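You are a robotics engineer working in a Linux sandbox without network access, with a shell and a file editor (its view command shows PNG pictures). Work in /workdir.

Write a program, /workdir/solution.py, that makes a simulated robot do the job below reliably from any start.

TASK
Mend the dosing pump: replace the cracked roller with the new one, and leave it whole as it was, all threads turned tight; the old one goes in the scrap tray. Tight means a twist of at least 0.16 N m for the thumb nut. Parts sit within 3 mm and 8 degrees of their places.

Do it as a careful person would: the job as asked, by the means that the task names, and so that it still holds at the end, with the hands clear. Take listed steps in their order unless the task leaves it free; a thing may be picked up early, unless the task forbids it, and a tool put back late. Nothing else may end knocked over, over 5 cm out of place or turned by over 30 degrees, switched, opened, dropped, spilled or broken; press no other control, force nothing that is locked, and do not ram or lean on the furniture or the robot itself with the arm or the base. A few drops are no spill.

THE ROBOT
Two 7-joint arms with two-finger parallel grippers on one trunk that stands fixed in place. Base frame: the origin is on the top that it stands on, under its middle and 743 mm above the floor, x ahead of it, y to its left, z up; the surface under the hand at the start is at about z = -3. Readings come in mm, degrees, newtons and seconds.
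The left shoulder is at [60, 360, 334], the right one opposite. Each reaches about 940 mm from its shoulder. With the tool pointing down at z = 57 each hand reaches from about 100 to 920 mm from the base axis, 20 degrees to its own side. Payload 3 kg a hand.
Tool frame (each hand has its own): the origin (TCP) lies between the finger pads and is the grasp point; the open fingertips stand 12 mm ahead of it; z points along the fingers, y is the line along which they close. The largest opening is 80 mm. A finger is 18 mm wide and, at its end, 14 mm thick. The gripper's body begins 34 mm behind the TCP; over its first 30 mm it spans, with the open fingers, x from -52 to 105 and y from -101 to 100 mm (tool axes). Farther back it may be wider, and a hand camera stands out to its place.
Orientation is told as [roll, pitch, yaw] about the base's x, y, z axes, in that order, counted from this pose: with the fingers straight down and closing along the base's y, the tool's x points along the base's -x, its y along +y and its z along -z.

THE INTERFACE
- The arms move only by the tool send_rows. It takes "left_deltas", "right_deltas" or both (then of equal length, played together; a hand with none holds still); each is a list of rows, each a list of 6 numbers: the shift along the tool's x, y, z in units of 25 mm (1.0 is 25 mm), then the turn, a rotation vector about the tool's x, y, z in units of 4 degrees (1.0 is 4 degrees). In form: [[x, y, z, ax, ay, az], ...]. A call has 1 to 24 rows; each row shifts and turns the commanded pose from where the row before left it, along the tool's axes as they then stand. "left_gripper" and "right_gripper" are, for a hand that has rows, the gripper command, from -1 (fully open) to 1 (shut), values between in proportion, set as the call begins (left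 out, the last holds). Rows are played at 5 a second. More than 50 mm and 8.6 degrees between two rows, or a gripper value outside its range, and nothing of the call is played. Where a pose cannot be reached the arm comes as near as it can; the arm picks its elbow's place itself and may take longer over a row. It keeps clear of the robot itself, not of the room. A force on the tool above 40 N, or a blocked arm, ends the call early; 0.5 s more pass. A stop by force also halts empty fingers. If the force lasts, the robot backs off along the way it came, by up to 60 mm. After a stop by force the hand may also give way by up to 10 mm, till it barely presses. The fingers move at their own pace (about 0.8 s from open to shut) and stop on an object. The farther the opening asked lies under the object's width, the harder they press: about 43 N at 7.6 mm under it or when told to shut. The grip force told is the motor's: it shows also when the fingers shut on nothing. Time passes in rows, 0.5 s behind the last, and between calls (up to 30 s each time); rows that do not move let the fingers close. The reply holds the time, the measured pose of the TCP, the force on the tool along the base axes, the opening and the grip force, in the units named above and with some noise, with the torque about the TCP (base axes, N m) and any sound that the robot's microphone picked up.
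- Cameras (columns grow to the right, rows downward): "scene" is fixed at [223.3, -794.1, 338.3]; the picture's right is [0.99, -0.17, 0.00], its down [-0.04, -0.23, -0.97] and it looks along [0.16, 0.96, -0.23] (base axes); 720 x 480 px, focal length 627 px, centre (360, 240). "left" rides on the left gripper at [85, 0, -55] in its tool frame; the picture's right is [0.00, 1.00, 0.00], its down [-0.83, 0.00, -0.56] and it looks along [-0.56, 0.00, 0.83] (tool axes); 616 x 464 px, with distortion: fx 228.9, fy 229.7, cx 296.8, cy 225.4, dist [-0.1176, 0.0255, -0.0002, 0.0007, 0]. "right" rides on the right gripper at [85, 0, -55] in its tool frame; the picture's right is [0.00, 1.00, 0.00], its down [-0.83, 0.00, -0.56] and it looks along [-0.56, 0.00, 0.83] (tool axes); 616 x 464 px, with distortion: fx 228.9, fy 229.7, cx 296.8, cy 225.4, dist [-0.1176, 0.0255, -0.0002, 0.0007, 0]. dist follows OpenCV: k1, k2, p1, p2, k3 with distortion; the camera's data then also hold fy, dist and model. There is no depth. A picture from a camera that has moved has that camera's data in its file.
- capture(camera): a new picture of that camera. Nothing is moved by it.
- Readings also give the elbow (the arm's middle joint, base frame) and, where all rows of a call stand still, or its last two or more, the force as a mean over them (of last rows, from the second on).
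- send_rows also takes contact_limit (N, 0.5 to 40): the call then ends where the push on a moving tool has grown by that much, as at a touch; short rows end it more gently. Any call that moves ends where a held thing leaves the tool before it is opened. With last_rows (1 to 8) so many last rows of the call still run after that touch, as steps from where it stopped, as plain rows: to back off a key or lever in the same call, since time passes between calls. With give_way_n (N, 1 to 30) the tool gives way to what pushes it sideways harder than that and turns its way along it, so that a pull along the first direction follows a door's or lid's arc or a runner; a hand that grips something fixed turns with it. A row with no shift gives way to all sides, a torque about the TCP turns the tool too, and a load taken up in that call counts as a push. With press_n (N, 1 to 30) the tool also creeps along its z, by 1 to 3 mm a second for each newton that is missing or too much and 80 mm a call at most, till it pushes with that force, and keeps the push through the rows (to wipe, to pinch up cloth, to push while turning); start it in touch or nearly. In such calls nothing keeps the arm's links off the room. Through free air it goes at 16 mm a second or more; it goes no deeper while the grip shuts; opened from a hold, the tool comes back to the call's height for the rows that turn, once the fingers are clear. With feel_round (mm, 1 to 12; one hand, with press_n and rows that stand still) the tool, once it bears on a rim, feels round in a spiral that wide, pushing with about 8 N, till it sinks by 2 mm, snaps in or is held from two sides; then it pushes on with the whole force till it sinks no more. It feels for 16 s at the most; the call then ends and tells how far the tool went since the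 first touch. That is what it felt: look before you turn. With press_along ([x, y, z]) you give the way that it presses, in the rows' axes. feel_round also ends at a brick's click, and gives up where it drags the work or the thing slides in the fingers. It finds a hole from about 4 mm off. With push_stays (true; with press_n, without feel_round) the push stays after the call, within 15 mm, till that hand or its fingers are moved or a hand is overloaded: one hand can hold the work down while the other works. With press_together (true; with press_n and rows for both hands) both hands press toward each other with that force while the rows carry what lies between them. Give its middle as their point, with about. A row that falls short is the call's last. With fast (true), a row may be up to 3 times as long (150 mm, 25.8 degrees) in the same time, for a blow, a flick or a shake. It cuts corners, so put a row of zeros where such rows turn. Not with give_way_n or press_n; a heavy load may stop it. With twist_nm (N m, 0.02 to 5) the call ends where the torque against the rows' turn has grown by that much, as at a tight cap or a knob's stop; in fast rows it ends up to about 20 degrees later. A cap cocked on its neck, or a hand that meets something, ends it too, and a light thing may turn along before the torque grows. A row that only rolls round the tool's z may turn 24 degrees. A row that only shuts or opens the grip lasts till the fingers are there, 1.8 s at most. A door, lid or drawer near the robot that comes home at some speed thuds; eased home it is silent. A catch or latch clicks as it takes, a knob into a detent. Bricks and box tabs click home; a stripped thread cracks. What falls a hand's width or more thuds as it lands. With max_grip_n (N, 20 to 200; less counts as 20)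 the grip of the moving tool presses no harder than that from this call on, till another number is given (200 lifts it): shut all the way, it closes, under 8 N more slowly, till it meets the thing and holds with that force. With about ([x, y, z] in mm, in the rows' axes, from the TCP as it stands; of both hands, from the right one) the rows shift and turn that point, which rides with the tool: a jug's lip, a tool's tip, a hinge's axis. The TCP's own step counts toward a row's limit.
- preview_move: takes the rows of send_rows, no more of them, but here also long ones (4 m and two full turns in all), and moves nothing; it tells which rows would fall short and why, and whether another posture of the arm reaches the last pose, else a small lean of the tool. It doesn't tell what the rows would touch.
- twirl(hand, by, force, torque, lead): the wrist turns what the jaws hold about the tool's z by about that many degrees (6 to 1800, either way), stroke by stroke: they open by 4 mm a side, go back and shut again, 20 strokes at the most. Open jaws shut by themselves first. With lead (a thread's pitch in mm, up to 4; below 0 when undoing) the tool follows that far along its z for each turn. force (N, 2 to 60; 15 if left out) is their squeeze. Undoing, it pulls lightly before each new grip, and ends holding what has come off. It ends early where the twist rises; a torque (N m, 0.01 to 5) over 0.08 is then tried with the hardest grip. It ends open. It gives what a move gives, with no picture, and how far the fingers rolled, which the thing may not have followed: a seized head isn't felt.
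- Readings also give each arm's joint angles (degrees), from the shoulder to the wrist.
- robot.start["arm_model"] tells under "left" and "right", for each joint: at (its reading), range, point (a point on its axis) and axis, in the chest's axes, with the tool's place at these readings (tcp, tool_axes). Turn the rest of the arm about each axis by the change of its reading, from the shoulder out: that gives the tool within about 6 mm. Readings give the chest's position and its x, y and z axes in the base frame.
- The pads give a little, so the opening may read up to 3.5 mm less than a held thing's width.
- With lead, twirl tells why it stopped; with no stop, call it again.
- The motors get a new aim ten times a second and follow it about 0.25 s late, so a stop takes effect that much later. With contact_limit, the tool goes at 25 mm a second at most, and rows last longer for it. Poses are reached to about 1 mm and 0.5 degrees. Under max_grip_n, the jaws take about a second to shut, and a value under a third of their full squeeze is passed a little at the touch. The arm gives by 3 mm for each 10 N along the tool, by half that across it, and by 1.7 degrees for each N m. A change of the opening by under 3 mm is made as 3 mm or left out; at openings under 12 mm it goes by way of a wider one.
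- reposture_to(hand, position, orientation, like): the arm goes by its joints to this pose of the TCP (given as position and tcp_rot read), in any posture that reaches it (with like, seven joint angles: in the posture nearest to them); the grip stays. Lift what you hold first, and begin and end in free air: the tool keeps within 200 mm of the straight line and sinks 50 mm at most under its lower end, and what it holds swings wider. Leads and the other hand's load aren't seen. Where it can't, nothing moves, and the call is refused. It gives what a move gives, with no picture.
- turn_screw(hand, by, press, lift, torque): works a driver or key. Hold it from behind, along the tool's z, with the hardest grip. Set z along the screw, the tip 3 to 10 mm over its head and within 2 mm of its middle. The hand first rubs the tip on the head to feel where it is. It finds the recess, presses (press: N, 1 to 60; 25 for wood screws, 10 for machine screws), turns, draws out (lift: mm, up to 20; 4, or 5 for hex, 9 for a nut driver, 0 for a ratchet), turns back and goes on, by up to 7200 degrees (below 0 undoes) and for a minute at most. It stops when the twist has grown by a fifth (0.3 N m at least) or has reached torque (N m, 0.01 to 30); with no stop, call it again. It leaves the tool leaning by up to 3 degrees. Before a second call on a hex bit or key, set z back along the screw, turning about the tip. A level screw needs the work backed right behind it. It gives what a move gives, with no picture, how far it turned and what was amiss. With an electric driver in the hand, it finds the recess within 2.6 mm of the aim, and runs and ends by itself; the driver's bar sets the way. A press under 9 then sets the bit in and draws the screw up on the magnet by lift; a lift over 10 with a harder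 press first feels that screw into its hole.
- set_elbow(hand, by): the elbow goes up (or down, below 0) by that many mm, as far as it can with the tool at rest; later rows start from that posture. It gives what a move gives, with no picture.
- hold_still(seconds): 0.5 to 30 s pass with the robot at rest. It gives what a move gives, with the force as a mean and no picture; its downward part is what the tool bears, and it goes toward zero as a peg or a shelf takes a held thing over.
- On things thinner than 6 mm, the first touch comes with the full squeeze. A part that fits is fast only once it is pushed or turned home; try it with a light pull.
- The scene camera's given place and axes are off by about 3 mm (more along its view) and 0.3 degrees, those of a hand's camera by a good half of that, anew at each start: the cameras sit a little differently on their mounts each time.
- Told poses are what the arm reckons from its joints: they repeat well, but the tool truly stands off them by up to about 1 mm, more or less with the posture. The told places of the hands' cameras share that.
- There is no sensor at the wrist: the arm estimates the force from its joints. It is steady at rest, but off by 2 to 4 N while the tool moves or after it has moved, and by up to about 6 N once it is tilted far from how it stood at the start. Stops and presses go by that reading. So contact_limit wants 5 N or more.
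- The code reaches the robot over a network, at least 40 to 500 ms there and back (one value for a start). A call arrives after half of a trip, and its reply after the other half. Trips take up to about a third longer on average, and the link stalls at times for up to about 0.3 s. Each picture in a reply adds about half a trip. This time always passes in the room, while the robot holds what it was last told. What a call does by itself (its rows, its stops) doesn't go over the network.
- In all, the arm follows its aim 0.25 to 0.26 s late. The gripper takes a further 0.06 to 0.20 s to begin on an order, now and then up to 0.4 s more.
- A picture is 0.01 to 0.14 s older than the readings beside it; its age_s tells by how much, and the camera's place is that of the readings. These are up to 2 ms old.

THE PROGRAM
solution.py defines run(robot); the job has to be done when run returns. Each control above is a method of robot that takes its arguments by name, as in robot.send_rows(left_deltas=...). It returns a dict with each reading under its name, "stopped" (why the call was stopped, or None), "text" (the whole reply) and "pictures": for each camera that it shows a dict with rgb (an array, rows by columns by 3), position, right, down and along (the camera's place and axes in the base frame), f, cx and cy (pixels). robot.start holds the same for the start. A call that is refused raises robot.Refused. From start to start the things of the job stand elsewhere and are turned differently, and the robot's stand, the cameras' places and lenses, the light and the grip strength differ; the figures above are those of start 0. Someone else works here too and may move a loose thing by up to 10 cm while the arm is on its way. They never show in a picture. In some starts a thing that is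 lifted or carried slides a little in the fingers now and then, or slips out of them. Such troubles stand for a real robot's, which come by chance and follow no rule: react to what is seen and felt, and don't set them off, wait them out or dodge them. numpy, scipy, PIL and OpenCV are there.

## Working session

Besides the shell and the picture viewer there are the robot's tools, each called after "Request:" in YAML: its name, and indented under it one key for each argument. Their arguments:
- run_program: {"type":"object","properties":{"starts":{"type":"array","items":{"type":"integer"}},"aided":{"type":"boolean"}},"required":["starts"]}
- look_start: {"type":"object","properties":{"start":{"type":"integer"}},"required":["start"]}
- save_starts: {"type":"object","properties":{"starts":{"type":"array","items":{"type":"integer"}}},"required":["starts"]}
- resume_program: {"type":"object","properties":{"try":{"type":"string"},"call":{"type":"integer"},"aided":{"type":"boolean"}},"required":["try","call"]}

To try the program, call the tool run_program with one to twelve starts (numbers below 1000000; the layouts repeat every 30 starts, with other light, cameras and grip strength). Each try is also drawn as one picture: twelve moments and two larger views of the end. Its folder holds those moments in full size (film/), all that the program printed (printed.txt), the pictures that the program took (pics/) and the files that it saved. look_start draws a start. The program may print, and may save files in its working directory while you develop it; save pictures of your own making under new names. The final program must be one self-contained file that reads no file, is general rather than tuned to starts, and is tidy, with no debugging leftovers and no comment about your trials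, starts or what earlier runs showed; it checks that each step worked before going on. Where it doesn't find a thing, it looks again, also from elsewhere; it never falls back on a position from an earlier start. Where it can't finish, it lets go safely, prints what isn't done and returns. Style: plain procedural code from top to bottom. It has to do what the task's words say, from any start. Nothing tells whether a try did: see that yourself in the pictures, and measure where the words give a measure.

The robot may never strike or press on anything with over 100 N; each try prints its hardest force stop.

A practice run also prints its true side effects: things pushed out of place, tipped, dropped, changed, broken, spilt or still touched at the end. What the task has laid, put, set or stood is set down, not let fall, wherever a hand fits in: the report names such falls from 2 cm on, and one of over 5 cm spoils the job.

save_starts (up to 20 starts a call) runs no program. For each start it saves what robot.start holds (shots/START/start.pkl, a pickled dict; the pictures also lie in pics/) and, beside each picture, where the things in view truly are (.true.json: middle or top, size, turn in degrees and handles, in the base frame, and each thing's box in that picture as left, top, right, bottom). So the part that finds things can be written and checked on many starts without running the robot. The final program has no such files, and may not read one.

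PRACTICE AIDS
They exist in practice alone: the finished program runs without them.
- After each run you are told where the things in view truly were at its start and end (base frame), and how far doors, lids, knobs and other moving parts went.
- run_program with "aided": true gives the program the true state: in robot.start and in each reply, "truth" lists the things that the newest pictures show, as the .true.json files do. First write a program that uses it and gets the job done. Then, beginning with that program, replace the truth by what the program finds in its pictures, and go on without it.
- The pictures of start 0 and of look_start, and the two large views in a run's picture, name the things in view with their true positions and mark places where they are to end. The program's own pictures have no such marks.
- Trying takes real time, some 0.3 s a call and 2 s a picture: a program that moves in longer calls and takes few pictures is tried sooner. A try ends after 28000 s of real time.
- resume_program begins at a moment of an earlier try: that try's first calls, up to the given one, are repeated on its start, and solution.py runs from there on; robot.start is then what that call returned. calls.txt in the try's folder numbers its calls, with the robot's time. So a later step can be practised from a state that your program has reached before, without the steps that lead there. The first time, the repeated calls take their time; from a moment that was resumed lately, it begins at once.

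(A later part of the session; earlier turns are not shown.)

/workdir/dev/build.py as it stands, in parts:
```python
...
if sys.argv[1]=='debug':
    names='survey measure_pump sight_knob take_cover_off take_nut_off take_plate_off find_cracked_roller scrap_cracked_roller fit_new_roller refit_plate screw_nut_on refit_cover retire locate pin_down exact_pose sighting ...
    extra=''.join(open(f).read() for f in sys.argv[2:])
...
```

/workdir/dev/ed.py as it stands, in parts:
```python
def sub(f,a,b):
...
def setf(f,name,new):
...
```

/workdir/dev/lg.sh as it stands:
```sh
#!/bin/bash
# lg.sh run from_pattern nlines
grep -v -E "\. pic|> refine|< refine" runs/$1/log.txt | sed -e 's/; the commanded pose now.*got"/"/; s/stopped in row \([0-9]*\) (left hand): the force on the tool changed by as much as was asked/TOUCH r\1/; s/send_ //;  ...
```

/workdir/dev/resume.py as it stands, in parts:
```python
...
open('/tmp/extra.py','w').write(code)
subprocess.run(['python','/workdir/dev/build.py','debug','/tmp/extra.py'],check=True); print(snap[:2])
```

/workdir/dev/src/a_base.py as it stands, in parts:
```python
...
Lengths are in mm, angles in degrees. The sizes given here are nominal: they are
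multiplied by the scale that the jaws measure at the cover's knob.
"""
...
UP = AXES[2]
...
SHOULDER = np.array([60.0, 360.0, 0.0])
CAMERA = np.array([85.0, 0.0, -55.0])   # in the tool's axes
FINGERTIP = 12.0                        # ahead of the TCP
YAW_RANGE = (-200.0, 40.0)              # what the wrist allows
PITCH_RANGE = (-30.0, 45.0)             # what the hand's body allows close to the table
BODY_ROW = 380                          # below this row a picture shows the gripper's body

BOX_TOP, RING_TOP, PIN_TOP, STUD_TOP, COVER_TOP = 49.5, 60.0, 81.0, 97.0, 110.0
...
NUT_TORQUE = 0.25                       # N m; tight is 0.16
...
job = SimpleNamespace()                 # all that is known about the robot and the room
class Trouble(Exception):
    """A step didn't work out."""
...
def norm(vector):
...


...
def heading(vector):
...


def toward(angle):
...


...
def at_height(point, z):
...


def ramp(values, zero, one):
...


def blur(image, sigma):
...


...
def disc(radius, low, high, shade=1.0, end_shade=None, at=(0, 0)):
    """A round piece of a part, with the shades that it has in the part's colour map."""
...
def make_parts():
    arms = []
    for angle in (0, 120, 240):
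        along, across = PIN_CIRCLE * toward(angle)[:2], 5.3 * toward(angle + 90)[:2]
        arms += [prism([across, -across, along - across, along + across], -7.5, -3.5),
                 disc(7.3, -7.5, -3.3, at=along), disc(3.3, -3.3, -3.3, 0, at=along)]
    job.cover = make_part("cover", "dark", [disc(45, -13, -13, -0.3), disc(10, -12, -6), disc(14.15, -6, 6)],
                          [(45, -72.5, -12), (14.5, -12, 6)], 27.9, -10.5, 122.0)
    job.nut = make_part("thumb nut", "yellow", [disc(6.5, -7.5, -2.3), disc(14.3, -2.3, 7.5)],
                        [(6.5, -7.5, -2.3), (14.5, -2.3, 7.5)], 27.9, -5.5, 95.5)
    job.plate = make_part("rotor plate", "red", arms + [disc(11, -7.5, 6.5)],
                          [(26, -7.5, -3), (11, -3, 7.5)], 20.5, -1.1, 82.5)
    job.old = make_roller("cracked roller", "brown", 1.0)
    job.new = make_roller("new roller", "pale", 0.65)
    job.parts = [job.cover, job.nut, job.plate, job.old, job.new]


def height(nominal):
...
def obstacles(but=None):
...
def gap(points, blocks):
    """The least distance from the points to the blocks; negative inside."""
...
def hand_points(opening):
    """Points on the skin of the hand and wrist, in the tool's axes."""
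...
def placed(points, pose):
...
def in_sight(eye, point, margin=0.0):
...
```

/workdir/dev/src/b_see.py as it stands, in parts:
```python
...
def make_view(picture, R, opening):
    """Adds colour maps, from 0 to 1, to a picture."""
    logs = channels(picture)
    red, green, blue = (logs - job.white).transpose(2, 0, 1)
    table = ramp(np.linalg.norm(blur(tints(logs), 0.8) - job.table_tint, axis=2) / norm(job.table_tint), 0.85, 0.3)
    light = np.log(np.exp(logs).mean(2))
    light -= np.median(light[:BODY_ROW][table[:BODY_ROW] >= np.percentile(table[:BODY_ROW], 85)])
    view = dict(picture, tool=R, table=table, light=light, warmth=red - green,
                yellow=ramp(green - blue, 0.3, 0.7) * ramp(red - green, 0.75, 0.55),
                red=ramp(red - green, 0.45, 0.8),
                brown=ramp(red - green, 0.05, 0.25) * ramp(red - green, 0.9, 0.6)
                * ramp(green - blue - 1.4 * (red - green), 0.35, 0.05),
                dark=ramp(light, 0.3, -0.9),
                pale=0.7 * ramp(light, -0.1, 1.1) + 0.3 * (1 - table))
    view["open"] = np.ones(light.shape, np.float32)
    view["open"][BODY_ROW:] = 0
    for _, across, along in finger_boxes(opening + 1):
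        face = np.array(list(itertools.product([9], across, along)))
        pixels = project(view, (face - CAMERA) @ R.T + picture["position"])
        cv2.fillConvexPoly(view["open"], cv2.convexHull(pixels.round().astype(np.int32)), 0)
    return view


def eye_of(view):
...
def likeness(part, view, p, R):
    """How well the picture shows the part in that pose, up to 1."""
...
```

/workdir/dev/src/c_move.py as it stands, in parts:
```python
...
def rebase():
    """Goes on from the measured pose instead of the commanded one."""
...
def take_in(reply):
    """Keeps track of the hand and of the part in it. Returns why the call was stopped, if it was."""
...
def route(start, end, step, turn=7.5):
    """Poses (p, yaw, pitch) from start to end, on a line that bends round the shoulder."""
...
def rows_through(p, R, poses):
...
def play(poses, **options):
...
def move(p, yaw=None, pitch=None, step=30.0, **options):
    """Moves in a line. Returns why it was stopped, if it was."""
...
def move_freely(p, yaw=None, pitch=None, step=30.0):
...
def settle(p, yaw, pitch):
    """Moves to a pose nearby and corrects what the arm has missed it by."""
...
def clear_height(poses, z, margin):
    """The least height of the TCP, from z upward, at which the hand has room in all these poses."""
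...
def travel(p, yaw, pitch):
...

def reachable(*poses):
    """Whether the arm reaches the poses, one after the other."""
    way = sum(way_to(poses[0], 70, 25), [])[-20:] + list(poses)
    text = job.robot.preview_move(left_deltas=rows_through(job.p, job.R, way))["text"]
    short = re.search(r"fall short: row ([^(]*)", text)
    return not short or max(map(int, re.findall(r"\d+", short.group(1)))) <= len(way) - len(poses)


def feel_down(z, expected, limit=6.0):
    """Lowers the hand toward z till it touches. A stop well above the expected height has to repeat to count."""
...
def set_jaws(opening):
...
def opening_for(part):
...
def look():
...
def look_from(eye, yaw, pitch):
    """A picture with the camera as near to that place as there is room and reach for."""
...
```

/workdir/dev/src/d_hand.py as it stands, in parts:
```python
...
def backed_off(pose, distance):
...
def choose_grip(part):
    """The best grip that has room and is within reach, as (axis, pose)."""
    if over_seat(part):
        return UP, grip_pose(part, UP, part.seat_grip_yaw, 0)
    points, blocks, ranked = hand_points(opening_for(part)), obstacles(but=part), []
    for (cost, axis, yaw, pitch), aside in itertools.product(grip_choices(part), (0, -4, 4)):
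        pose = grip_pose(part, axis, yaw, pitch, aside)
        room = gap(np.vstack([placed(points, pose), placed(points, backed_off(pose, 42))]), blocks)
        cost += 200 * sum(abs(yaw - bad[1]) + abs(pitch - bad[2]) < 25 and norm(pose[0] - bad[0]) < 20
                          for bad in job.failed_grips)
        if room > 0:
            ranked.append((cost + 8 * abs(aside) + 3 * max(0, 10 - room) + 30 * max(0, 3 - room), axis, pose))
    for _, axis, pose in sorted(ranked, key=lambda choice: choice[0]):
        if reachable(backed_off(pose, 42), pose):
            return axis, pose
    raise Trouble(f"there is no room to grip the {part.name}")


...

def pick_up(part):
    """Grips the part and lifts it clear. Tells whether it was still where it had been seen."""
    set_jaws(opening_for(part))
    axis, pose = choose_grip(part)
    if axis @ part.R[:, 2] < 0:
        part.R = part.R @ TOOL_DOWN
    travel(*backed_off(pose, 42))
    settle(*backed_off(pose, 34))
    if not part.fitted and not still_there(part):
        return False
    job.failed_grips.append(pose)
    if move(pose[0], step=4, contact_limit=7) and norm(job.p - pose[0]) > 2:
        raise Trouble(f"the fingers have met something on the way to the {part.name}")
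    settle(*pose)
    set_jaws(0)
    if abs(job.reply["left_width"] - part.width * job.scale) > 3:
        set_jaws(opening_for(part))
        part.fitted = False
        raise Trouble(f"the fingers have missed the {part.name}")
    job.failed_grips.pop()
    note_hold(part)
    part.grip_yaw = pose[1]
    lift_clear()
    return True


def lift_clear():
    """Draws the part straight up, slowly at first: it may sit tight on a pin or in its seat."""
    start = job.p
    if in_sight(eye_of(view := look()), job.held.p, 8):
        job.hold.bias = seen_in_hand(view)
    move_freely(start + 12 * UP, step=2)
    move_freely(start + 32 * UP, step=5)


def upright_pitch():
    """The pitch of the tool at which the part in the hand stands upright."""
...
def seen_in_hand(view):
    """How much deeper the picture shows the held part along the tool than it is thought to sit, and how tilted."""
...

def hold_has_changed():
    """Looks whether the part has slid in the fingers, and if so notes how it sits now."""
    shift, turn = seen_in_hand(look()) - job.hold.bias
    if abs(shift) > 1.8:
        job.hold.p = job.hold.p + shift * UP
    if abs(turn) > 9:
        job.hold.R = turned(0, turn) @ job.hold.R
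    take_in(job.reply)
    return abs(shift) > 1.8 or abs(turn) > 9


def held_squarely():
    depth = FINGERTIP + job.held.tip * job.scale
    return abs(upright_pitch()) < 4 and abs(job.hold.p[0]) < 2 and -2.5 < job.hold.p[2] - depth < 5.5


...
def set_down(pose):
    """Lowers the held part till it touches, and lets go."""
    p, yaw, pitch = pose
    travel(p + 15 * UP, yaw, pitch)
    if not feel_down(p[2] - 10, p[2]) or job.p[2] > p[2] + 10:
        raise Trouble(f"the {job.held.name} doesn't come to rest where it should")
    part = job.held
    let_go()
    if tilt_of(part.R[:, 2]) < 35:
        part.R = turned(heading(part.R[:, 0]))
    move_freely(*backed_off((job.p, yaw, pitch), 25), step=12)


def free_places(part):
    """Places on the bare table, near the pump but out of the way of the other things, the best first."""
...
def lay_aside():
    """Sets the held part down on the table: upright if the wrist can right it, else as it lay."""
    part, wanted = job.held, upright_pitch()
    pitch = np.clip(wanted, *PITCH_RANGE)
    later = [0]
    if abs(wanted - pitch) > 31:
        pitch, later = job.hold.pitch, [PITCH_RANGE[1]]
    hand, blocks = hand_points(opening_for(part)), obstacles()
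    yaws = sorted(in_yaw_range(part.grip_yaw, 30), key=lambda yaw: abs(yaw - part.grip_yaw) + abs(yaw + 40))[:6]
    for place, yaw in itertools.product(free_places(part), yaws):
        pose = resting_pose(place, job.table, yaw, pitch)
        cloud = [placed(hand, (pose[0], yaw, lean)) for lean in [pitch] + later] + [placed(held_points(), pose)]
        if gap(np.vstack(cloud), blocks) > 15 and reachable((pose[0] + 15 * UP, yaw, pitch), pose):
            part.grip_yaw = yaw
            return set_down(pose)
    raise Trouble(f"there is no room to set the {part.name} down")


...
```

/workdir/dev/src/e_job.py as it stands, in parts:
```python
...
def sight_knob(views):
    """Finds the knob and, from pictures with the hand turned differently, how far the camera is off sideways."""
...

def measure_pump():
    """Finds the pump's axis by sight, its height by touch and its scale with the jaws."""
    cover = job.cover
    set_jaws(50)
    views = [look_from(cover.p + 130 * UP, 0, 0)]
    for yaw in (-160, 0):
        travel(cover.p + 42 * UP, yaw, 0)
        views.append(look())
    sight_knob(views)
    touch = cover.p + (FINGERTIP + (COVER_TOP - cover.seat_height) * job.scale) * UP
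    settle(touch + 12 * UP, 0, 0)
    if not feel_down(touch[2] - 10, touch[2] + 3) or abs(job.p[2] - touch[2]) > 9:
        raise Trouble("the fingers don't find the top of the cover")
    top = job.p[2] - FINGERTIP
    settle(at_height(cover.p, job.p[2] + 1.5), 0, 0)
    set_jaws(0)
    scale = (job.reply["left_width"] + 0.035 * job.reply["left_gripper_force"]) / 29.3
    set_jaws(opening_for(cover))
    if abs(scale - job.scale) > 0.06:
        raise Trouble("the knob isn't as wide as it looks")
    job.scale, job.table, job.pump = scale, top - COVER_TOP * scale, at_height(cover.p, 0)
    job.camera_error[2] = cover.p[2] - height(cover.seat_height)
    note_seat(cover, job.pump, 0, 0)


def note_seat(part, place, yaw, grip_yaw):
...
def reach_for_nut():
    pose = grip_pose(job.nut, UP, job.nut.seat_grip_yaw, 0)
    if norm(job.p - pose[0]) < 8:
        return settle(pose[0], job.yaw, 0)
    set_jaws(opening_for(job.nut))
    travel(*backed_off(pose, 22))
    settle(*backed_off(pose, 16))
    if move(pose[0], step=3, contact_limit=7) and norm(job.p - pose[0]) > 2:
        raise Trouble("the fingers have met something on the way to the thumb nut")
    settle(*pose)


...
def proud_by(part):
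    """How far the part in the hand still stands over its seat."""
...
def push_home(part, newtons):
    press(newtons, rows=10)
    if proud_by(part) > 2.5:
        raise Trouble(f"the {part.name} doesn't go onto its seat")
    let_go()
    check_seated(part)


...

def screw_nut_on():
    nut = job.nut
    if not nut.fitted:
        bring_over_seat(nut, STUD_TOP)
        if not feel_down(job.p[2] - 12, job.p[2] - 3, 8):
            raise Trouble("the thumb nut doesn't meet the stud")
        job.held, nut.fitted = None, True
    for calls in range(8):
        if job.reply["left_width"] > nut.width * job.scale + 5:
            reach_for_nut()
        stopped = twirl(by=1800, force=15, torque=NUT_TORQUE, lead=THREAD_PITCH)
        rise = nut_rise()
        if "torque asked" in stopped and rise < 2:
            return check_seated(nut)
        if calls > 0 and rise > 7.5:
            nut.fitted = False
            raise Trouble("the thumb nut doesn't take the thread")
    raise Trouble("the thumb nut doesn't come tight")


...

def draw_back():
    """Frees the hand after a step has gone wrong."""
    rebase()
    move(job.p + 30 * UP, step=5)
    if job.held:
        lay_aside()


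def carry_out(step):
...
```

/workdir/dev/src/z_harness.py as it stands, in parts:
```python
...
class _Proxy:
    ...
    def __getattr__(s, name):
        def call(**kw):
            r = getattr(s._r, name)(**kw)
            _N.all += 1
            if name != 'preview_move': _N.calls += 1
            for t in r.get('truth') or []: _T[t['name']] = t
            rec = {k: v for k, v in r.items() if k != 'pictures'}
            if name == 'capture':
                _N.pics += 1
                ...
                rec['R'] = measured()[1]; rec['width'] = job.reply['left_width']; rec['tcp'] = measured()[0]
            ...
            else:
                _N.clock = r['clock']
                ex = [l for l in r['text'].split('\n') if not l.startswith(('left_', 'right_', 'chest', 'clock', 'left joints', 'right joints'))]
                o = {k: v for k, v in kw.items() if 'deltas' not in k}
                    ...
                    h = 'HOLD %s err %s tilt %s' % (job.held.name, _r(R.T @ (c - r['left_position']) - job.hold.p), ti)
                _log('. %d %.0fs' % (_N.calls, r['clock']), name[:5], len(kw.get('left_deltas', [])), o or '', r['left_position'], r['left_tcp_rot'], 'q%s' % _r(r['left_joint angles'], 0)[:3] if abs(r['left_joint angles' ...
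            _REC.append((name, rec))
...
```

View /workdir/dev/m.png

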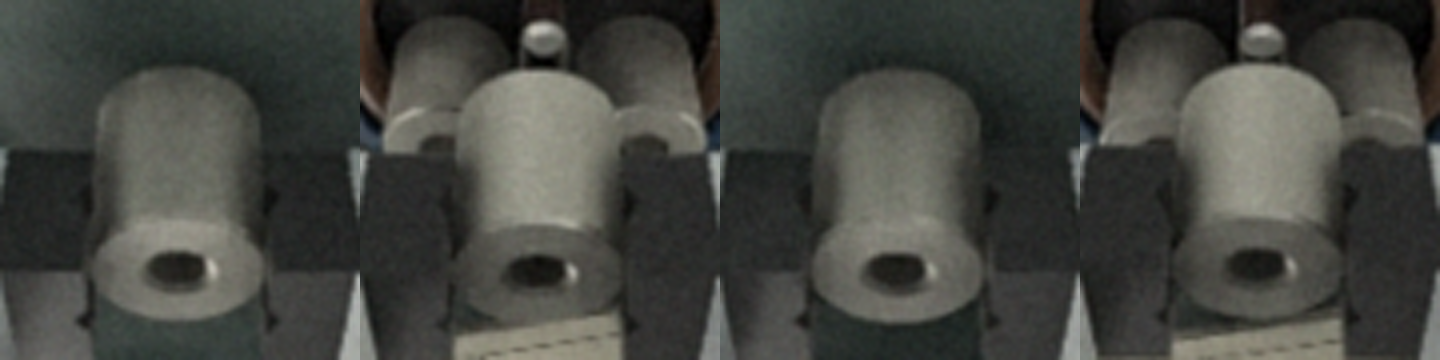

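```bash
cd /workdir/dev && cat ed.py && python - <<'E'
exec(open('ed.py').read())
A,B,C,D,E_=['src/'+f for f in ('a_base.py','b_see.py','c_move.py','d_hand.py','e_job.py')]
sub(A,"multiplied by the scale that the jaws measure at the cover's knob.","multiplied by a scale that is measured by touch, from the table to the top of the cover.")
sub(A,"FINGERTIP = 12.0                        # ahead of the TCP\n","FINGERTIP = 12.0                        # ahead of the TCP\nWRIST = 207.0                           # behind the TCP\nWRIST_RADIUS, WRIST_X = 308.0, 140.0    # the arm is cramped with its wrist nearer to the shoulder or the trunk\n")
sub(A,"""    job.parts = [job.cover""","""    job.bore = SimpleNamespace(colour="hole", pieces=[disc(3.4, 11, 11)])
    job.parts = [job.cover""")
sub(B,"""                dark=ramp(light, 0.3, -0.9),
""","""                dark=ramp(light, 0.3, -0.9),
                hole=ramp(light - blur(light, 5), 0, -0.7),
""")
setf(C,'way_to','''def slack(pose):
    """How far the wrist keeps from where the arm is cramped."""
    wrist = placed(-WRIST * UP, pose)
    return min(norm((wrist - SHOULDER)[:2]) - WRIST_RADIUS, wrist[0] - WRIST_X)


def way_to(pose, step, turn):
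    """Up, across and down to the pose, over all that is in the way and round where the arm is cramped."""
    here = (job.p, job.yaw, job.pitch)
    level = [here, pose]
    if min(map(slack, route(here, pose, 15))) < min(0, slack(here), slack(pose)) - 5:
        level[1:1] = [(p + max(0, 430 - norm((p - SHOULDER)[:2])) * toward(heading(p - SHOULDER)), yaw, pitch)
                      for p, yaw, pitch in level]
    z = clear_height(sum((route(a, b, 15) for a, b in zip(level, level[1:])), []), max(job.p[2], pose[0][2]), 12)
    corners = [here] + [(at_height(p, z), yaw, pitch) for p, yaw, pitch in level] + [pose]
    return [route(a, b, step, turn)[1:] for a, b in zip(corners, corners[1:])
            if norm(a[0] - b[0]) + abs(a[1] - b[1]) + abs(a[2] - b[2]) > 0.01]
''')
setf(C,'reachable','''def reachable(*poses):
    """Whether the arm reaches the poses, one after the other, and can rise from the last one."""
    p, yaw, pitch = poses[-1]
    asked = [*poses, (at_height(p, job.table + 80), yaw, pitch), (at_height(p, job.table + 150), yaw, pitch)]
    way = sum(way_to(poses[0], 70, 25), [])[-18:]
    text = job.robot.preview_move(left_deltas=rows_through(job.p, job.R, way + asked))["text"]
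    short = re.search(r"fall short: row ([^(]*)", text)
    return not short or max(map(int, re.findall(r"\\d+", short.group(1)))) <= len(way)
''')
sub(D,"""        if room > 0:
            ranked.append((cost + 8""","""        cost += 4 * max(0, -slack(pose))
        if room > 0:
            ranked.append((cost + 8""")
sub(D,"""    if move(pose[0], step=4, contact_limit=7) and norm(job.p - pose[0]) > 2:
        raise Trouble(f"the fingers have met something on the way to the {part.name}")
    settle(*pose)
""","""    go_round(part, pose)
""")
sub(D,"def pick_up(part):",'''def go_round(part, pose):
    """Brings the open fingers to their grip pose, by feel and slowly at the end."""
    near = (job.p, job.yaw, job.pitch)
    way = route(near, backed_off(pose, 5), 4)[1:] + route(backed_off(pose, 5), pose, 1.3)[1:]
    if play(way, contact_limit=7):
        if norm(job.p - pose[0]) > 2.5:
            raise Trouble(f"the fingers have met something on the way to the {part.name}")
        pose = (at_height(pose[0], max(pose[0][2], job.p[2] + 0.5)), *pose[1:])
    settle(*pose)


def pick_up(part):''')
sub(D,"""    if in_sight(eye_of(view := look()), job.held.p, 8):
        job.hold.bias = seen_in_hand(view)
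""","""    if job.held is not job.old and in_sight(placed(CAMERA, (start, job.yaw, job.pitch)), job.held.p, 8):
        job.hold.bias = seen_in_hand()
""")
setf(D,'seen_in_hand','''def seen_in_hand():
    """How much farther out of the fingers a picture shows the held part than it is thought to sit."""
    part, view = job.held, look()
    mark = job.bore if part is job.new else part
    return max(np.arange(-5, 12, 0.25), key=lambda out: likeness(mark, view, part.p + out * view["tool"][:, 2], part.R))
''')
setf(D,'hold_has_changed','''def has_slid():
    """Looks whether the part has slid in the fingers, and if so notes how it sits now."""
    shift = seen_in_hand() - job.hold.bias
    if shift > 1.6:
        job.hold.p = job.hold.p + shift * UP
        take_in(job.reply)
    return shift > 1.6
''')
sub(D,"hold_has_changed()","has_slid()")
sub(D,"return abs(upright_pitch()) < 4 and abs(job.hold.p[0]) < 2 and -2.5 < job.hold.p[2] - depth < 5.5",
      "return abs(job.hold.pitch) + abs(upright_pitch()) < 4 and abs(job.hold.p[0]) < 2 and -3 < job.hold.p[2] - depth < 5.5")
sub(D,"""    if not feel_down(p[2] - 10, p[2]) or job.p[2] > p[2] + 10:
        raise Trouble(f"the {job.held.name} doesn't come to rest where it should")
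""","""    feel_down(p[2] - 10, p[2])
""")
sub(D,"if gap(np.vstack(cloud), blocks) > 15 and reachable(","if slack(pose) > 0 and gap(np.vstack(cloud), blocks) > 15 and reachable(")
sub(E_,"""    if move(pose[0], step=3, contact_limit=7) and norm(job.p - pose[0]) > 2:
        raise Trouble("the fingers have met something on the way to the thumb nut")
    settle(*pose)
""","""    go_round(job.nut, pose)
""")
setf(E_,'measure_pump','''def touch(point):
    """Feels with the fingertips for the height of a surface that is thought to be at that point."""
    p = point + FINGERTIP * UP
    travel(p + 16 * UP, 0, 0)
    settle(p + 12 * UP, 0, 0)
    if not feel_down(p[2] - 10, p[2] + 3) or abs(job.p[2] - p[2]) > 9:
        raise Trouble("the fingers don't find a surface where it was seen")
    z = job.p[2] - FINGERTIP
    move_freely(job.p + 10 * UP)
    return z


def measure_pump():
    """Finds the pump's axis by sight, and its height and the table's by touch."""
    cover = job.cover
    set_jaws(50)
    views = [look_from(cover.p + 130 * UP, 0, 0)]
    for yaw in (-160, 0):
        travel(cover.p + 42 * UP, yaw, 0)
        views.append(look())
    sight_knob(views)
    job.pump = at_height(cover.p, 0)
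    top = touch(cover.p + (COVER_TOP - cover.seat_height) * job.scale * UP)
    job.table = top - COVER_TOP * job.scale
    hand, blocks = hand_points(50), obstacles()
    bare = [at_height(place, job.table) for place in free_places(job.nut)
            if gap(placed(hand, (at_height(place, job.table + FINGERTIP), 0, 0)), blocks) > 15]
    if not bare:
        raise Trouble("there is no room to feel for the table")
    table = touch(bare[0])
    if abs((top - table) / COVER_TOP - job.scale) > 0.05:
        raise Trouble("the pump isn't as high as it looks")
    job.table, job.scale = table, (top - table) / COVER_TOP
    job.camera_error[2] = cover.p[2] - height(cover.seat_height)
    note_seat(cover, job.pump, 0, 0)
''')
sub(E_,"""    if proud_by(part) > 2.5:
        raise Trouble(f"the {part.name} doesn't go onto its seat")
""","""    if proud_by(part) > 3:
        raise Trouble(f"the {part.name} doesn't go onto its seat")
""")
sub(E_,"def screw_nut_on():",'''def twist_on_nut():
    """Turns the nut on with the hardest grip, and reads the twist that it stands."""
    reach_for_nut()
    set_jaws(0)
    take_in(job.robot.hold_still(seconds=0.5))
    before = job.reply["left_ft_torque"][2]
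    take_in(job.robot.send_rows(left_deltas=[[0, 0, 0, 0, 0, 0.4]] * 20, twist_nm=NUT_TORQUE))
    take_in(job.robot.hold_still(seconds=0.5))
    rebase()
    twist = job.reply["left_ft_torque"][2] - before
    set_jaws(opening_for(job.nut))
    return twist


def screw_nut_on():''')
sub(E_,"""        if "torque asked" in stopped and rise < 2:
""","""        if "torque asked" in stopped and rise < 2 and twist_on_nut() > 0.19:
""")
setf(E_,'draw_back','''def draw_back():
    """Frees the hand after a step has gone wrong."""
    rebase()
    with contextlib.suppress(OutOfReach):
        move(job.p + 30 * UP, step=5)
    if job.held:
        lay_aside()
''')
sub('build.py','hold_has_changed','has_slid twist_on_nut touch')
sub('sumr.py','hold_has_changed','has_slid')
E
grep -n "torque" src/z_harness.py | head; python build.py debug
```

```text
def sub(f,a,b):
    s=open('/workdir/dev/src/'+f).read(); assert s.count(a)==1,(f,a,s.count(a)); open('/workdir/dev/src/'+f,'w').write(s.replace(a,b))
def setf(f,name,new):
    import re
    s=open('/workdir/dev/src/'+f).read()
    m=re.search(r'^def %s\(.*?(?=^def |^# ----|^class |\Z)'%name,s,re.M|re.S); assert m,name
    tail='\n\n\n' if m.end()<len(s) else '\n'
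    open('/workdir/dev/src/'+f,'w').write(s[:m.start()]+(new.strip('\n')+tail if new.strip() else '')+s[m.end():])Traceback (most recent call last):
  File "<stdin>", line 3, in <module>
  File "<string>", line 2, in sub
FileNotFoundError: [Errno 2] No such file or directory: '/workdir/dev/src/src/a_base.py'
```

```bash
ls -t /tmp/bash_jobs.*/ | head -3; d=$(ls -td /tmp/bash_jobs.*/* | sed -n 2p); ls -la $d
```

```text
3eac79ff377d
total 92
drwxr-xr-x  7 agent agent  4096 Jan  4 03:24 .
drwxr-xr-x 22 root  root   4096 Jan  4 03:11 ..
drwxr-xr-x  3 agent agent  4096 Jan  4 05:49 dev
drwxr-xr-x  2 agent agent  4096 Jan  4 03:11 pics
drwxr-xr-x 46 agent agent  4096 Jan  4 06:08 runs
drwxr-xr-x 42 agent agent  4096 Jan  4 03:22 shots
-rw-r--r--  1 agent agent 63492 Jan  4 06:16 solution.py
drwxr-xr-x  3 agent agent  4096 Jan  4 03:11 start0
```

```bash
cd /workdir/dev && cat >> ed.py <<'E'

A,B,C,D,J='a_base.py','b_see.py','c_move.py','d_hand.py','e_job.py'
E
cat > /tmp/p1.py <<'E'
exec(open('ed.py').read())
sub(A,"multiplied by the scale that the jaws measure at the cover's knob.","multiplied by a scale that is measured by touch, from the table to the top of the cover.")
sub(A,"FINGERTIP = 12.0                        # ahead of the TCP\n","FINGERTIP = 12.0                        # ahead of the TCP\nWRIST = 207.0                           # behind the TCP\nWRIST_RADIUS, WRIST_X = 308.0, 140.0    # the arm is cramped with its wrist nearer to the shoulder or the trunk\n")
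sub(A,"""    job.parts = [job.cover""","""    job.bore = SimpleNamespace(colour="hole", pieces=[disc(3.4, 11, 11)])
    job.parts = [job.cover""")
sub(B,"""                dark=ramp(light, 0.3, -0.9),
""","""                dark=ramp(light, 0.3, -0.9),
                hole=ramp(light - blur(light, 5), 0, -0.7),
""")
setf(C,'way_to','''def slack(pose):
    """How far the wrist keeps from where the arm is cramped."""
    wrist = placed(-WRIST * UP, pose)
    return min(norm((wrist - SHOULDER)[:2]) - WRIST_RADIUS, wrist[0] - WRIST_X)


def way_to(pose, step, turn):
    """Up, across and down to the pose, over all that is in the way and round where the arm is cramped."""
    here = (job.p, job.yaw, job.pitch)
    level = [here, pose]
    if min(map(slack, route(here, pose, 15))) < min(0, slack(here), slack(pose)) - 5:
        level[1:1] = [(p + max(0, 430 - norm((p - SHOULDER)[:2])) * toward(heading(p - SHOULDER)), yaw, pitch)
                      for p, yaw, pitch in level]
    z = clear_height(sum((route(a, b, 15) for a, b in zip(level, level[1:])), []), max(job.p[2], pose[0][2]), 12)
    corners = [here] + [(at_height(p, z), yaw, pitch) for p, yaw, pitch in level] + [pose]
    return [route(a, b, step, turn)[1:] for a, b in zip(corners, corners[1:])
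            if norm(a[0] - b[0]) + abs(a[1] - b[1]) + abs(a[2] - b[2]) > 0.01]
''')
setf(C,'reachable','''def reachable(*poses):
    """Whether the arm reaches the poses, one after the other, and can rise from the last one."""
    p, yaw, pitch = poses[-1]
    asked = [*poses, (at_height(p, job.table + 80), yaw, pitch), (at_height(p, job.table + 150), yaw, pitch)]
    way = sum(way_to(poses[0], 70, 25), [])[-18:]
    text = job.robot.preview_move(left_deltas=rows_through(job.p, job.R, way + asked))["text"]
    short = re.search(r"fall short: row ([^(]*)", text)
    return not short or max(map(int, re.findall(r"\\d+", short.group(1)))) <= len(way)
''')
sub(D,"""        if room > 0:
            ranked.append((cost + 8""","""        cost += 4 * max(0, -slack(pose))
        if room > 0:
            ranked.append((cost + 8""")
sub(D,"""    if move(pose[0], step=4, contact_limit=7) and norm(job.p - pose[0]) > 2:
        raise Trouble(f"the fingers have met something on the way to the {part.name}")
    settle(*pose)
""","""    go_round(part, pose)
""")
sub(D,"def pick_up(part):",'''def go_round(part, pose):
    """Brings the open fingers to their grip pose, by feel and slowly at the end."""
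    near = (job.p, job.yaw, job.pitch)
    way = route(near, backed_off(pose, 5), 4)[1:] + route(backed_off(pose, 5), pose, 1.3)[1:]
    if play(way, contact_limit=7):
        if norm(job.p - pose[0]) > 2.5:
            raise Trouble(f"the fingers have met something on the way to the {part.name}")
        pose = (at_height(pose[0], max(pose[0][2], job.p[2] + 0.5)), *pose[1:])
    settle(*pose)


def pick_up(part):''')
sub(D,"""    if in_sight(eye_of(view := look()), job.held.p, 8):
        job.hold.bias = seen_in_hand(view)
""","""    if job.held is not job.old and in_sight(placed(CAMERA, (start, job.yaw, job.pitch)), job.held.p, 8):
        job.hold.bias = seen_in_hand()
""")
setf(D,'seen_in_hand','''def seen_in_hand():
    """How much farther out of the fingers a picture shows the held part than it is thought to sit."""
    part, view = job.held, look()
    mark = job.bore if part is job.new else part
    return max(np.arange(-5, 12, 0.25), key=lambda out: likeness(mark, view, part.p + out * view["tool"][:, 2], part.R))
''')
setf(D,'hold_has_changed','''def has_slid():
    """Looks whether the part has slid in the fingers, and if so notes how it sits now."""
    shift = seen_in_hand() - job.hold.bias
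    if shift > 1.6:
        job.hold.p = job.hold.p + shift * UP
        take_in(job.reply)
    return shift > 1.6
''')
sub(D,"hold_has_changed()","has_slid()")
sub(D,"return abs(upright_pitch()) < 4 and abs(job.hold.p[0]) < 2 and -2.5 < job.hold.p[2] - depth < 5.5",
      "return abs(job.hold.pitch) + abs(upright_pitch()) < 4 and abs(job.hold.p[0]) < 2 and -3 < job.hold.p[2] - depth < 5.5")
sub(D,"""    if not feel_down(p[2] - 10, p[2]) or job.p[2] > p[2] + 10:
        raise Trouble(f"the {job.held.name} doesn't come to rest where it should")
""","""    feel_down(p[2] - 10, p[2])
""")
sub(D,"if gap(np.vstack(cloud), blocks) > 15 and reachable(","if slack(pose) > 0 and gap(np.vstack(cloud), blocks) > 15 and reachable(")
sub(J,"""    if move(pose[0], step=3, contact_limit=7) and norm(job.p - pose[0]) > 2:
        raise Trouble("the fingers have met something on the way to the thumb nut")
    settle(*pose)
""","""    go_round(job.nut, pose)
""")
setf(J,'measure_pump','''def touch(point):
    """Feels with the fingertips for the height of a surface that is thought to be at that point."""
    p = point + FINGERTIP * UP
    travel(p + 16 * UP, 0, 0)
    settle(p + 12 * UP, 0, 0)
    if not feel_down(p[2] - 10, p[2] + 3) or abs(job.p[2] - p[2]) > 9:
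        raise Trouble("the fingers don't find a surface where it was seen")
    z = job.p[2] - FINGERTIP
    move_freely(job.p + 10 * UP)
    return z


def measure_pump():
    """Finds the pump's axis by sight, and its height and the table's by touch."""
    cover = job.cover
    set_jaws(50)
    views = [look_from(cover.p + 130 * UP, 0, 0)]
    for yaw in (-160, 0):
        travel(cover.p + 42 * UP, yaw, 0)
        views.append(look())
    sight_knob(views)
    job.pump = at_height(cover.p, 0)
    top = touch(cover.p + (COVER_TOP - cover.seat_height) * job.scale * UP)
    job.table = top - COVER_TOP * job.scale
    hand, blocks = hand_points(50), obstacles()
    bare = [at_height(place, job.table) for place in free_places(job.nut)
            if gap(placed(hand, (at_height(place, job.table + FINGERTIP), 0, 0)), blocks) > 15]
    if not bare:
        raise Trouble("there is no room to feel for the table")
    table = touch(bare[0])
    if abs((top - table) / COVER_TOP - job.scale) > 0.05:
        raise Trouble("the pump isn't as high as it looks")
    job.table, job.scale = table, (top - table) / COVER_TOP
    job.camera_error[2] = cover.p[2] - height(cover.seat_height)
    note_seat(cover, job.pump, 0, 0)
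''')
sub(J,"""    if proud_by(part) > 2.5:
        raise Trouble(f"the {part.name} doesn't go onto its seat")
""","""    if proud_by(part) > 3:
        raise Trouble(f"the {part.name} doesn't go onto its seat")
""")
sub(J,"def screw_nut_on():",'''def twist_on_nut():
    """Turns the nut on with the hardest grip, and reads the twist that it stands."""
    reach_for_nut()
    set_jaws(0)
    take_in(job.robot.hold_still(seconds=0.5))
    before = job.reply["left_ft_torque"][2]
    take_in(job.robot.send_rows(left_deltas=[[0, 0, 0, 0, 0, 0.4]] * 20, twist_nm=NUT_TORQUE))
    take_in(job.robot.hold_still(seconds=0.5))
    rebase()
    twist = job.reply["left_ft_torque"][2] - before
    set_jaws(opening_for(job.nut))
    return twist


def screw_nut_on():''')
sub(J,"""        if "torque asked" in stopped and rise < 2:
""","""        if "torque asked" in stopped and rise < 2 and twist_on_nut() > 0.19:
""")
setf(J,'draw_back','''def draw_back():
    """Frees the hand after a step has gone wrong."""
    rebase()
    with contextlib.suppress(OutOfReach):
        move(job.p + 30 * UP, step=5)
    if job.held:
        lay_aside()
''')
sub('../build.py','hold_has_changed','has_slid twist_on_nut touch')
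sub('../sumr.py','hold_has_changed','has_slid')
sub('z_harness.py',"'w', r['left_width'], ex or ''","'w', r['left_width'], 'T%s' % r['left_ft_torque'][2] if name == 'hold_still' or 'twist_nm' in kw else '', ex or ''")
sub('z_harness.py',"'left joints', 'right joints'))]","'left joints', 'right joints', 'stops so far'))]")
E
python /tmp/p1.py && python build.py debug
```

```text
(no output)
```

Request:
run_program:
  starts: [18,2,6,10,15,12]
  aided: true

```text
start 18: the program ran to its end; ended at 157 s after 104 calls; force stops 0; side effects: none; picture: runs/025_start18/film.png
truly, at the start (base frame, mm): new roller middle [214.0, 258.0, 1.0], turned 30.0 degrees; pump roller middle [262.0, 117.0, 52.0], turned -83.0 degrees; pump roller middle [259.0, 148.0, 52.0], turned -83.0 degrees; rotor plate middle [247.0, 131.0, 70.0], turned -83.0 degrees; thumb nut middle [252.0, 132.0, 83.0], turned -83.0 degrees; pump cover middle [252.0, 132.0, 76.0], turned -83.0 degrees; cracked roller middle [234.0, 130.0, 52.0], turned -83.0 degrees; scrap top [283.0, -146.0, -5.0], turned -86.0 degrees; leaflet middle [475.0, 160.0, 117.0], turned -86.0 degrees
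truly, at the end (base frame, mm): new roller middle [214.0, 258.0, 1.0], turned 30.0 degrees; pump roller middle [262.0, 117.0, 52.0], turned -83.0 degrees; pump roller middle [259.0, 148.0, 52.0], turned -83.0 degrees; rotor plate middle [247.0, 131.0, 70.0], turned -83.0 degrees; pump cover middle [252.0, 132.0, 76.0], turned -83.0 degrees; scrap top [283.0, -146.0, -5.0], turned -86.0 degrees; leaflet middle [475.0, 160.0, 117.0], turned -86.0 degrees; scrap tray middle [283.0, -146.0, 4.0], turned -86.0 degrees
Trying again: the arm falls short of its aim.
Trying again: the arm falls short of its aim.
Trying again: the arm falls short of its aim.
Trying again: the arm falls short of its aim.
Trying again: the arm falls short of its aim.
Trying again: the arm falls short of its aim.
Not done: finding the things on the table, measuring the pump, taking the cover off, taking the thumb nut off, taking the rotor plate off, finding the cracked roller, putting the cracked roller in the scrap tray, fitting the new roller, putting the rotor plate back, screwing the thumb nut tight, putting the cover back.
clock 157.1 cpu 4

start 2: the program ran to its end; ended at 2043 s after 947 calls; force stops 0; side effects: none; picture: runs/025_start2/film.png
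truly, at the start (base frame, mm): new roller middle [392.0, 70.0, 4.0], turned -98.0 degrees; pump roller middle [316.0, 9.0, 55.0], turned -95.0 degrees; pump roller middle [319.0, 40.0, 55.0], turned -95.0 degrees; rotor plate middle [304.0, 26.0, 73.0], turned -95.0 degrees; thumb nut middle [309.0, 25.0, 86.0], turned -95.0 degrees; pump cover middle [309.0, 25.0, 79.0], turned -95.0 degrees; cracked roller middle [291.0, 27.0, 55.0], turned -95.0 degrees; scrap top [282.0, -253.0, -2.0], turned -98.0 degrees; leaflet middle [549.0, 52.0, 121.0], turned -84.0 degrees; scrap tray middle [282.0, -253.0, 8.0], turned -98.0 degrees
truly, at the end (base frame, mm): new roller middle [291.0, 27.0, 55.0], turned -19.0 degrees; pump roller middle [316.0, 9.0, 55.0], turned -95.0 degrees; pump roller middle [319.0, 40.0, 55.0], turned -95.0 degrees; rotor plate middle [305.0, 26.0, 73.0], turned -95.0 degrees; thumb nut middle [309.0, 25.0, 86.0], turned 96.0 degrees; pump cover middle [192.0, 132.0, 32.0], turned -126.0 degrees; cracked roller middle [286.0, -254.0, 9.0], turned -91.0 degrees; scrap top [282.0, -253.0, -2.0], turned -98.0 degrees; leaflet middle [549.0, 52.0, 121.0], turned -84.0 degrees; scrap tray middle [282.0, -253.0, 8.0], turned -98.0 degrees
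Trying again: the arm is held off its aim.
Trying again: the fingers have met something on the way to the rotor plate.
Trying again: the thumb nut doesn't come tight.
Trying again: the thumb nut doesn't come tight.
Trying again: the thumb nut doesn't come tight.
Trying again: the thumb nut doesn't come tight.
Trying again: the thumb nut doesn't come tight.
Trying again: the thumb nut doesn't come tight.
Not done: screwing the thumb nut tight, putting the cover back.
clock 2042.8 cpu 28

start 6: the program ran to its end; ended at 1877 s after 878 calls; force stops 0; side effects: none; picture: runs/025_start6/film.png
truly, at the start (base frame, mm): new roller middle [274.0, 348.0, 3.0], turned -98.0 degrees; pump roller middle [339.0, 89.0, 53.0], turned -97.0 degrees; pump roller middle [342.0, 119.0, 53.0], turned -97.0 degrees; rotor plate middle [327.0, 105.0, 71.0], turned -97.0 degrees; thumb nut middle [332.0, 105.0, 84.0], turned -97.0 degrees; pump cover middle [332.0, 105.0, 77.0], turned -97.0 degrees; cracked roller middle [314.0, 107.0, 53.0], turned -97.0 degrees; scrap top [298.0, -173.0, -4.0], turned -100.0 degrees; leaflet middle [544.0, -25.0, 127.0], turned -111.0 degrees
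truly, at the end (base frame, mm): new roller middle [314.0, 107.0, 53.0], turned -106.0 degrees; pump roller middle [339.0, 89.0, 53.0], turned -97.0 degrees; pump roller middle [342.0, 119.0, 53.0], turned -97.0 degrees; rotor plate middle [328.0, 105.0, 71.0], turned -97.0 degrees; thumb nut middle [332.0, 105.0, 84.0], turned 143.0 degrees; pump cover middle [205.0, 17.0, 30.0], turned -127.0 degrees; cracked roller middle [302.0, -173.0, 7.0], turned -90.0 degrees; scrap top [298.0, -173.0, -4.0], turned -100.0 degrees; leaflet middle [544.0, -25.0, 127.0], turned -111.0 degrees; scrap tray middle [298.0, -173.0, 6.0], turned -100.0 degrees
Trying again: the thumb nut doesn't come tight.
Trying again: the thumb nut doesn't come tight.
Trying again: the thumb nut doesn't come tight.
Trying again: the thumb nut doesn't come tight.
Trying again: the thumb nut doesn't come tight.
Trying again: the thumb nut doesn't come tight.
Not done: screwing the thumb nut tight, putting the cover back.
clock 1877.3 cpu 22

start 10: the program ran to its end; ended at 2429 s after 951 calls; force stops 0; side effects: none; picture: runs/025_start10/film.png
truly, at the start (base frame, mm): pump roller middle [373.0, -42.0, 52.0], turned -86.0 degrees; pump roller middle [371.0, -11.0, 52.0], turned -86.0 degrees; rotor plate middle [359.0, -28.0, 69.0], turned -86.0 degrees; thumb nut middle [363.0, -27.0, 82.0], turned -86.0 degrees; pump cover middle [363.0, -27.0, 75.0], turned -86.0 degrees; cracked roller middle [345.0, -29.0, 52.0], turned -86.0 degrees; scrap top [381.0, -307.0, -5.0], turned -89.0 degrees; leaflet middle [577.0, -89.0, 132.0], turned -86.0 degrees; scrap tray middle [381.0, -307.0, 5.0], turned -89.0 degrees
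truly, at the end (base frame, mm): new roller middle [346.0, -28.0, 52.0], turned 132.0 degrees; pump roller middle [373.0, -42.0, 52.0], turned -86.0 degrees; pump roller middle [371.0, -11.0, 52.0], turned -86.0 degrees; rotor plate middle [358.0, -28.0, 69.0], turned -86.0 degrees; thumb nut middle [363.0, -27.0, 82.0], turned -38.0 degrees; pump cover middle [243.0, -44.0, 28.0], turned -116.0 degrees; cracked roller middle [385.0, -308.0, 5.0], turned -90.0 degrees; scrap top [381.0, -307.0, -5.0], turned -89.0 degrees; leaflet middle [577.0, -89.0, 132.0], turned -86.0 degrees; scrap tray middle [381.0, -307.0, 5.0], turned -89.0 degrees
Trying again: the fingers don't find a surface where it was seen.
Trying again: the thumb nut doesn't come tight.
Trying again: the thumb nut doesn't come tight.
Trying again: the thumb nut doesn't come tight.
Trying again: the thumb nut doesn't come tight.
Trying again: the thumb nut doesn't come tight.
Trying again: the thumb nut doesn't come tight.
Not done: screwing the thumb nut tight, putting the cover back.
clock 2428.3 cpu 23

start 15: the program ran to its end; ended at 1912 s after 879 calls; force stops 0; side effects: none; picture: runs/025_start15/film.png
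truly, at the start (base frame, mm): new roller middle [267.0, -36.0, 7.0], turned 20.0 degrees; pump roller middle [326.0, 42.0, 58.0], turned -93.0 degrees; pump roller middle [327.0, 75.0, 58.0], turned -93.0 degrees; rotor plate middle [312.0, 59.0, 77.0], turned -93.0 degrees; thumb nut middle [317.0, 59.0, 91.0], turned -93.0 degrees; pump cover middle [317.0, 59.0, 83.0], turned -93.0 degrees; cracked roller middle [298.0, 60.0, 58.0], turned -93.0 degrees; scrap top [305.0, -221.0, -2.0], turned -96.0 degrees; leaflet middle [582.0, 125.0, 137.0], turned -82.0 degrees; scrap tray middle [305.0, -221.0, 7.0], turned -96.0 degrees
truly, at the end (base frame, mm): new roller middle [298.0, 60.0, 58.0], turned 110.0 degrees; pump roller middle [326.0, 42.0, 58.0], turned -93.0 degrees; pump roller middle [327.0, 75.0, 58.0], turned -93.0 degrees; rotor plate middle [313.0, 59.0, 77.0], turned -93.0 degrees; thumb nut middle [317.0, 59.0, 91.0], turned 103.0 degrees; pump cover middle [373.0, 215.0, 34.0], turned -122.0 degrees; cracked roller middle [308.0, -220.0, 9.0], turned -90.0 degrees; scrap top [305.0, -221.0, -2.0], turned -96.0 degrees; leaflet middle [582.0, 125.0, 137.0], turned -82.0 degrees; scrap tray middle [305.0, -221.0, 7.0], turned -96.0 degrees
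Trying again: the thumb nut doesn't come tight.
Trying again: the thumb nut doesn't come tight.
Trying again: the thumb nut doesn't come tight.
Trying again: the thumb nut doesn't come tight.
Trying again: the thumb nut doesn't come tight.
Trying again: the thumb nut doesn't come tight.
Not done: screwing the thumb nut tight, putting the cover back.
clock 1912.2 cpu 21

start 12: the program ran to its end; ended at 1938 s after 859 calls; force stops 0; side effects: none; picture: runs/025_start12/film.png
truly, at the start (base frame, mm): new roller middle [147.0, 118.0, 5.0], turned 95.0 degrees; pump roller middle [284.0, 103.0, 56.0], turned -87.0 degrees; pump roller middle [282.0, 134.0, 56.0], turned -87.0 degrees; rotor plate middle [269.0, 117.0, 73.0], turned -87.0 degrees; thumb nut middle [274.0, 118.0, 86.0], turned -87.0 degrees; pump cover middle [274.0, 118.0, 79.0], turned -87.0 degrees; cracked roller middle [256.0, 117.0, 56.0], turned -87.0 degrees; scrap top [290.0, -162.0, -1.0], turned -90.0 degrees; leaflet middle [559.0, 53.0, 127.0], turned -69.0 degrees
truly, at the end (base frame, mm): new roller middle [256.0, 117.0, 56.0], turned 140.0 degrees; pump roller middle [283.0, 103.0, 56.0], turned -87.0 degrees; pump roller middle [282.0, 134.0, 56.0], turned -87.0 degrees; rotor plate middle [270.0, 118.0, 73.0], turned -86.0 degrees; thumb nut middle [274.0, 118.0, 86.0], turned -38.0 degrees; pump cover middle [190.0, -28.0, 33.0], turned -116.0 degrees; cracked roller middle [292.0, -162.0, 9.0], turned -90.0 degrees; scrap top [290.0, -162.0, -1.0], turned -90.0 degrees; leaflet middle [559.0, 53.0, 127.0], turned -69.0 degrees; scrap tray middle [290.0, -162.0, 8.0], turned -90.0 degrees
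Trying again: the thumb nut doesn't come tight.
Trying again: the thumb nut doesn't come tight.
Trying again: the thumb nut doesn't come tight.
Trying again: the thumb nut doesn't come tight.
Trying again: the thumb nut doesn't come tight.
Trying again: the thumb nut doesn't come tight.
Not done: screwing the thumb nut tight, putting the cover back.
clock 1937.9 cpu 22
```

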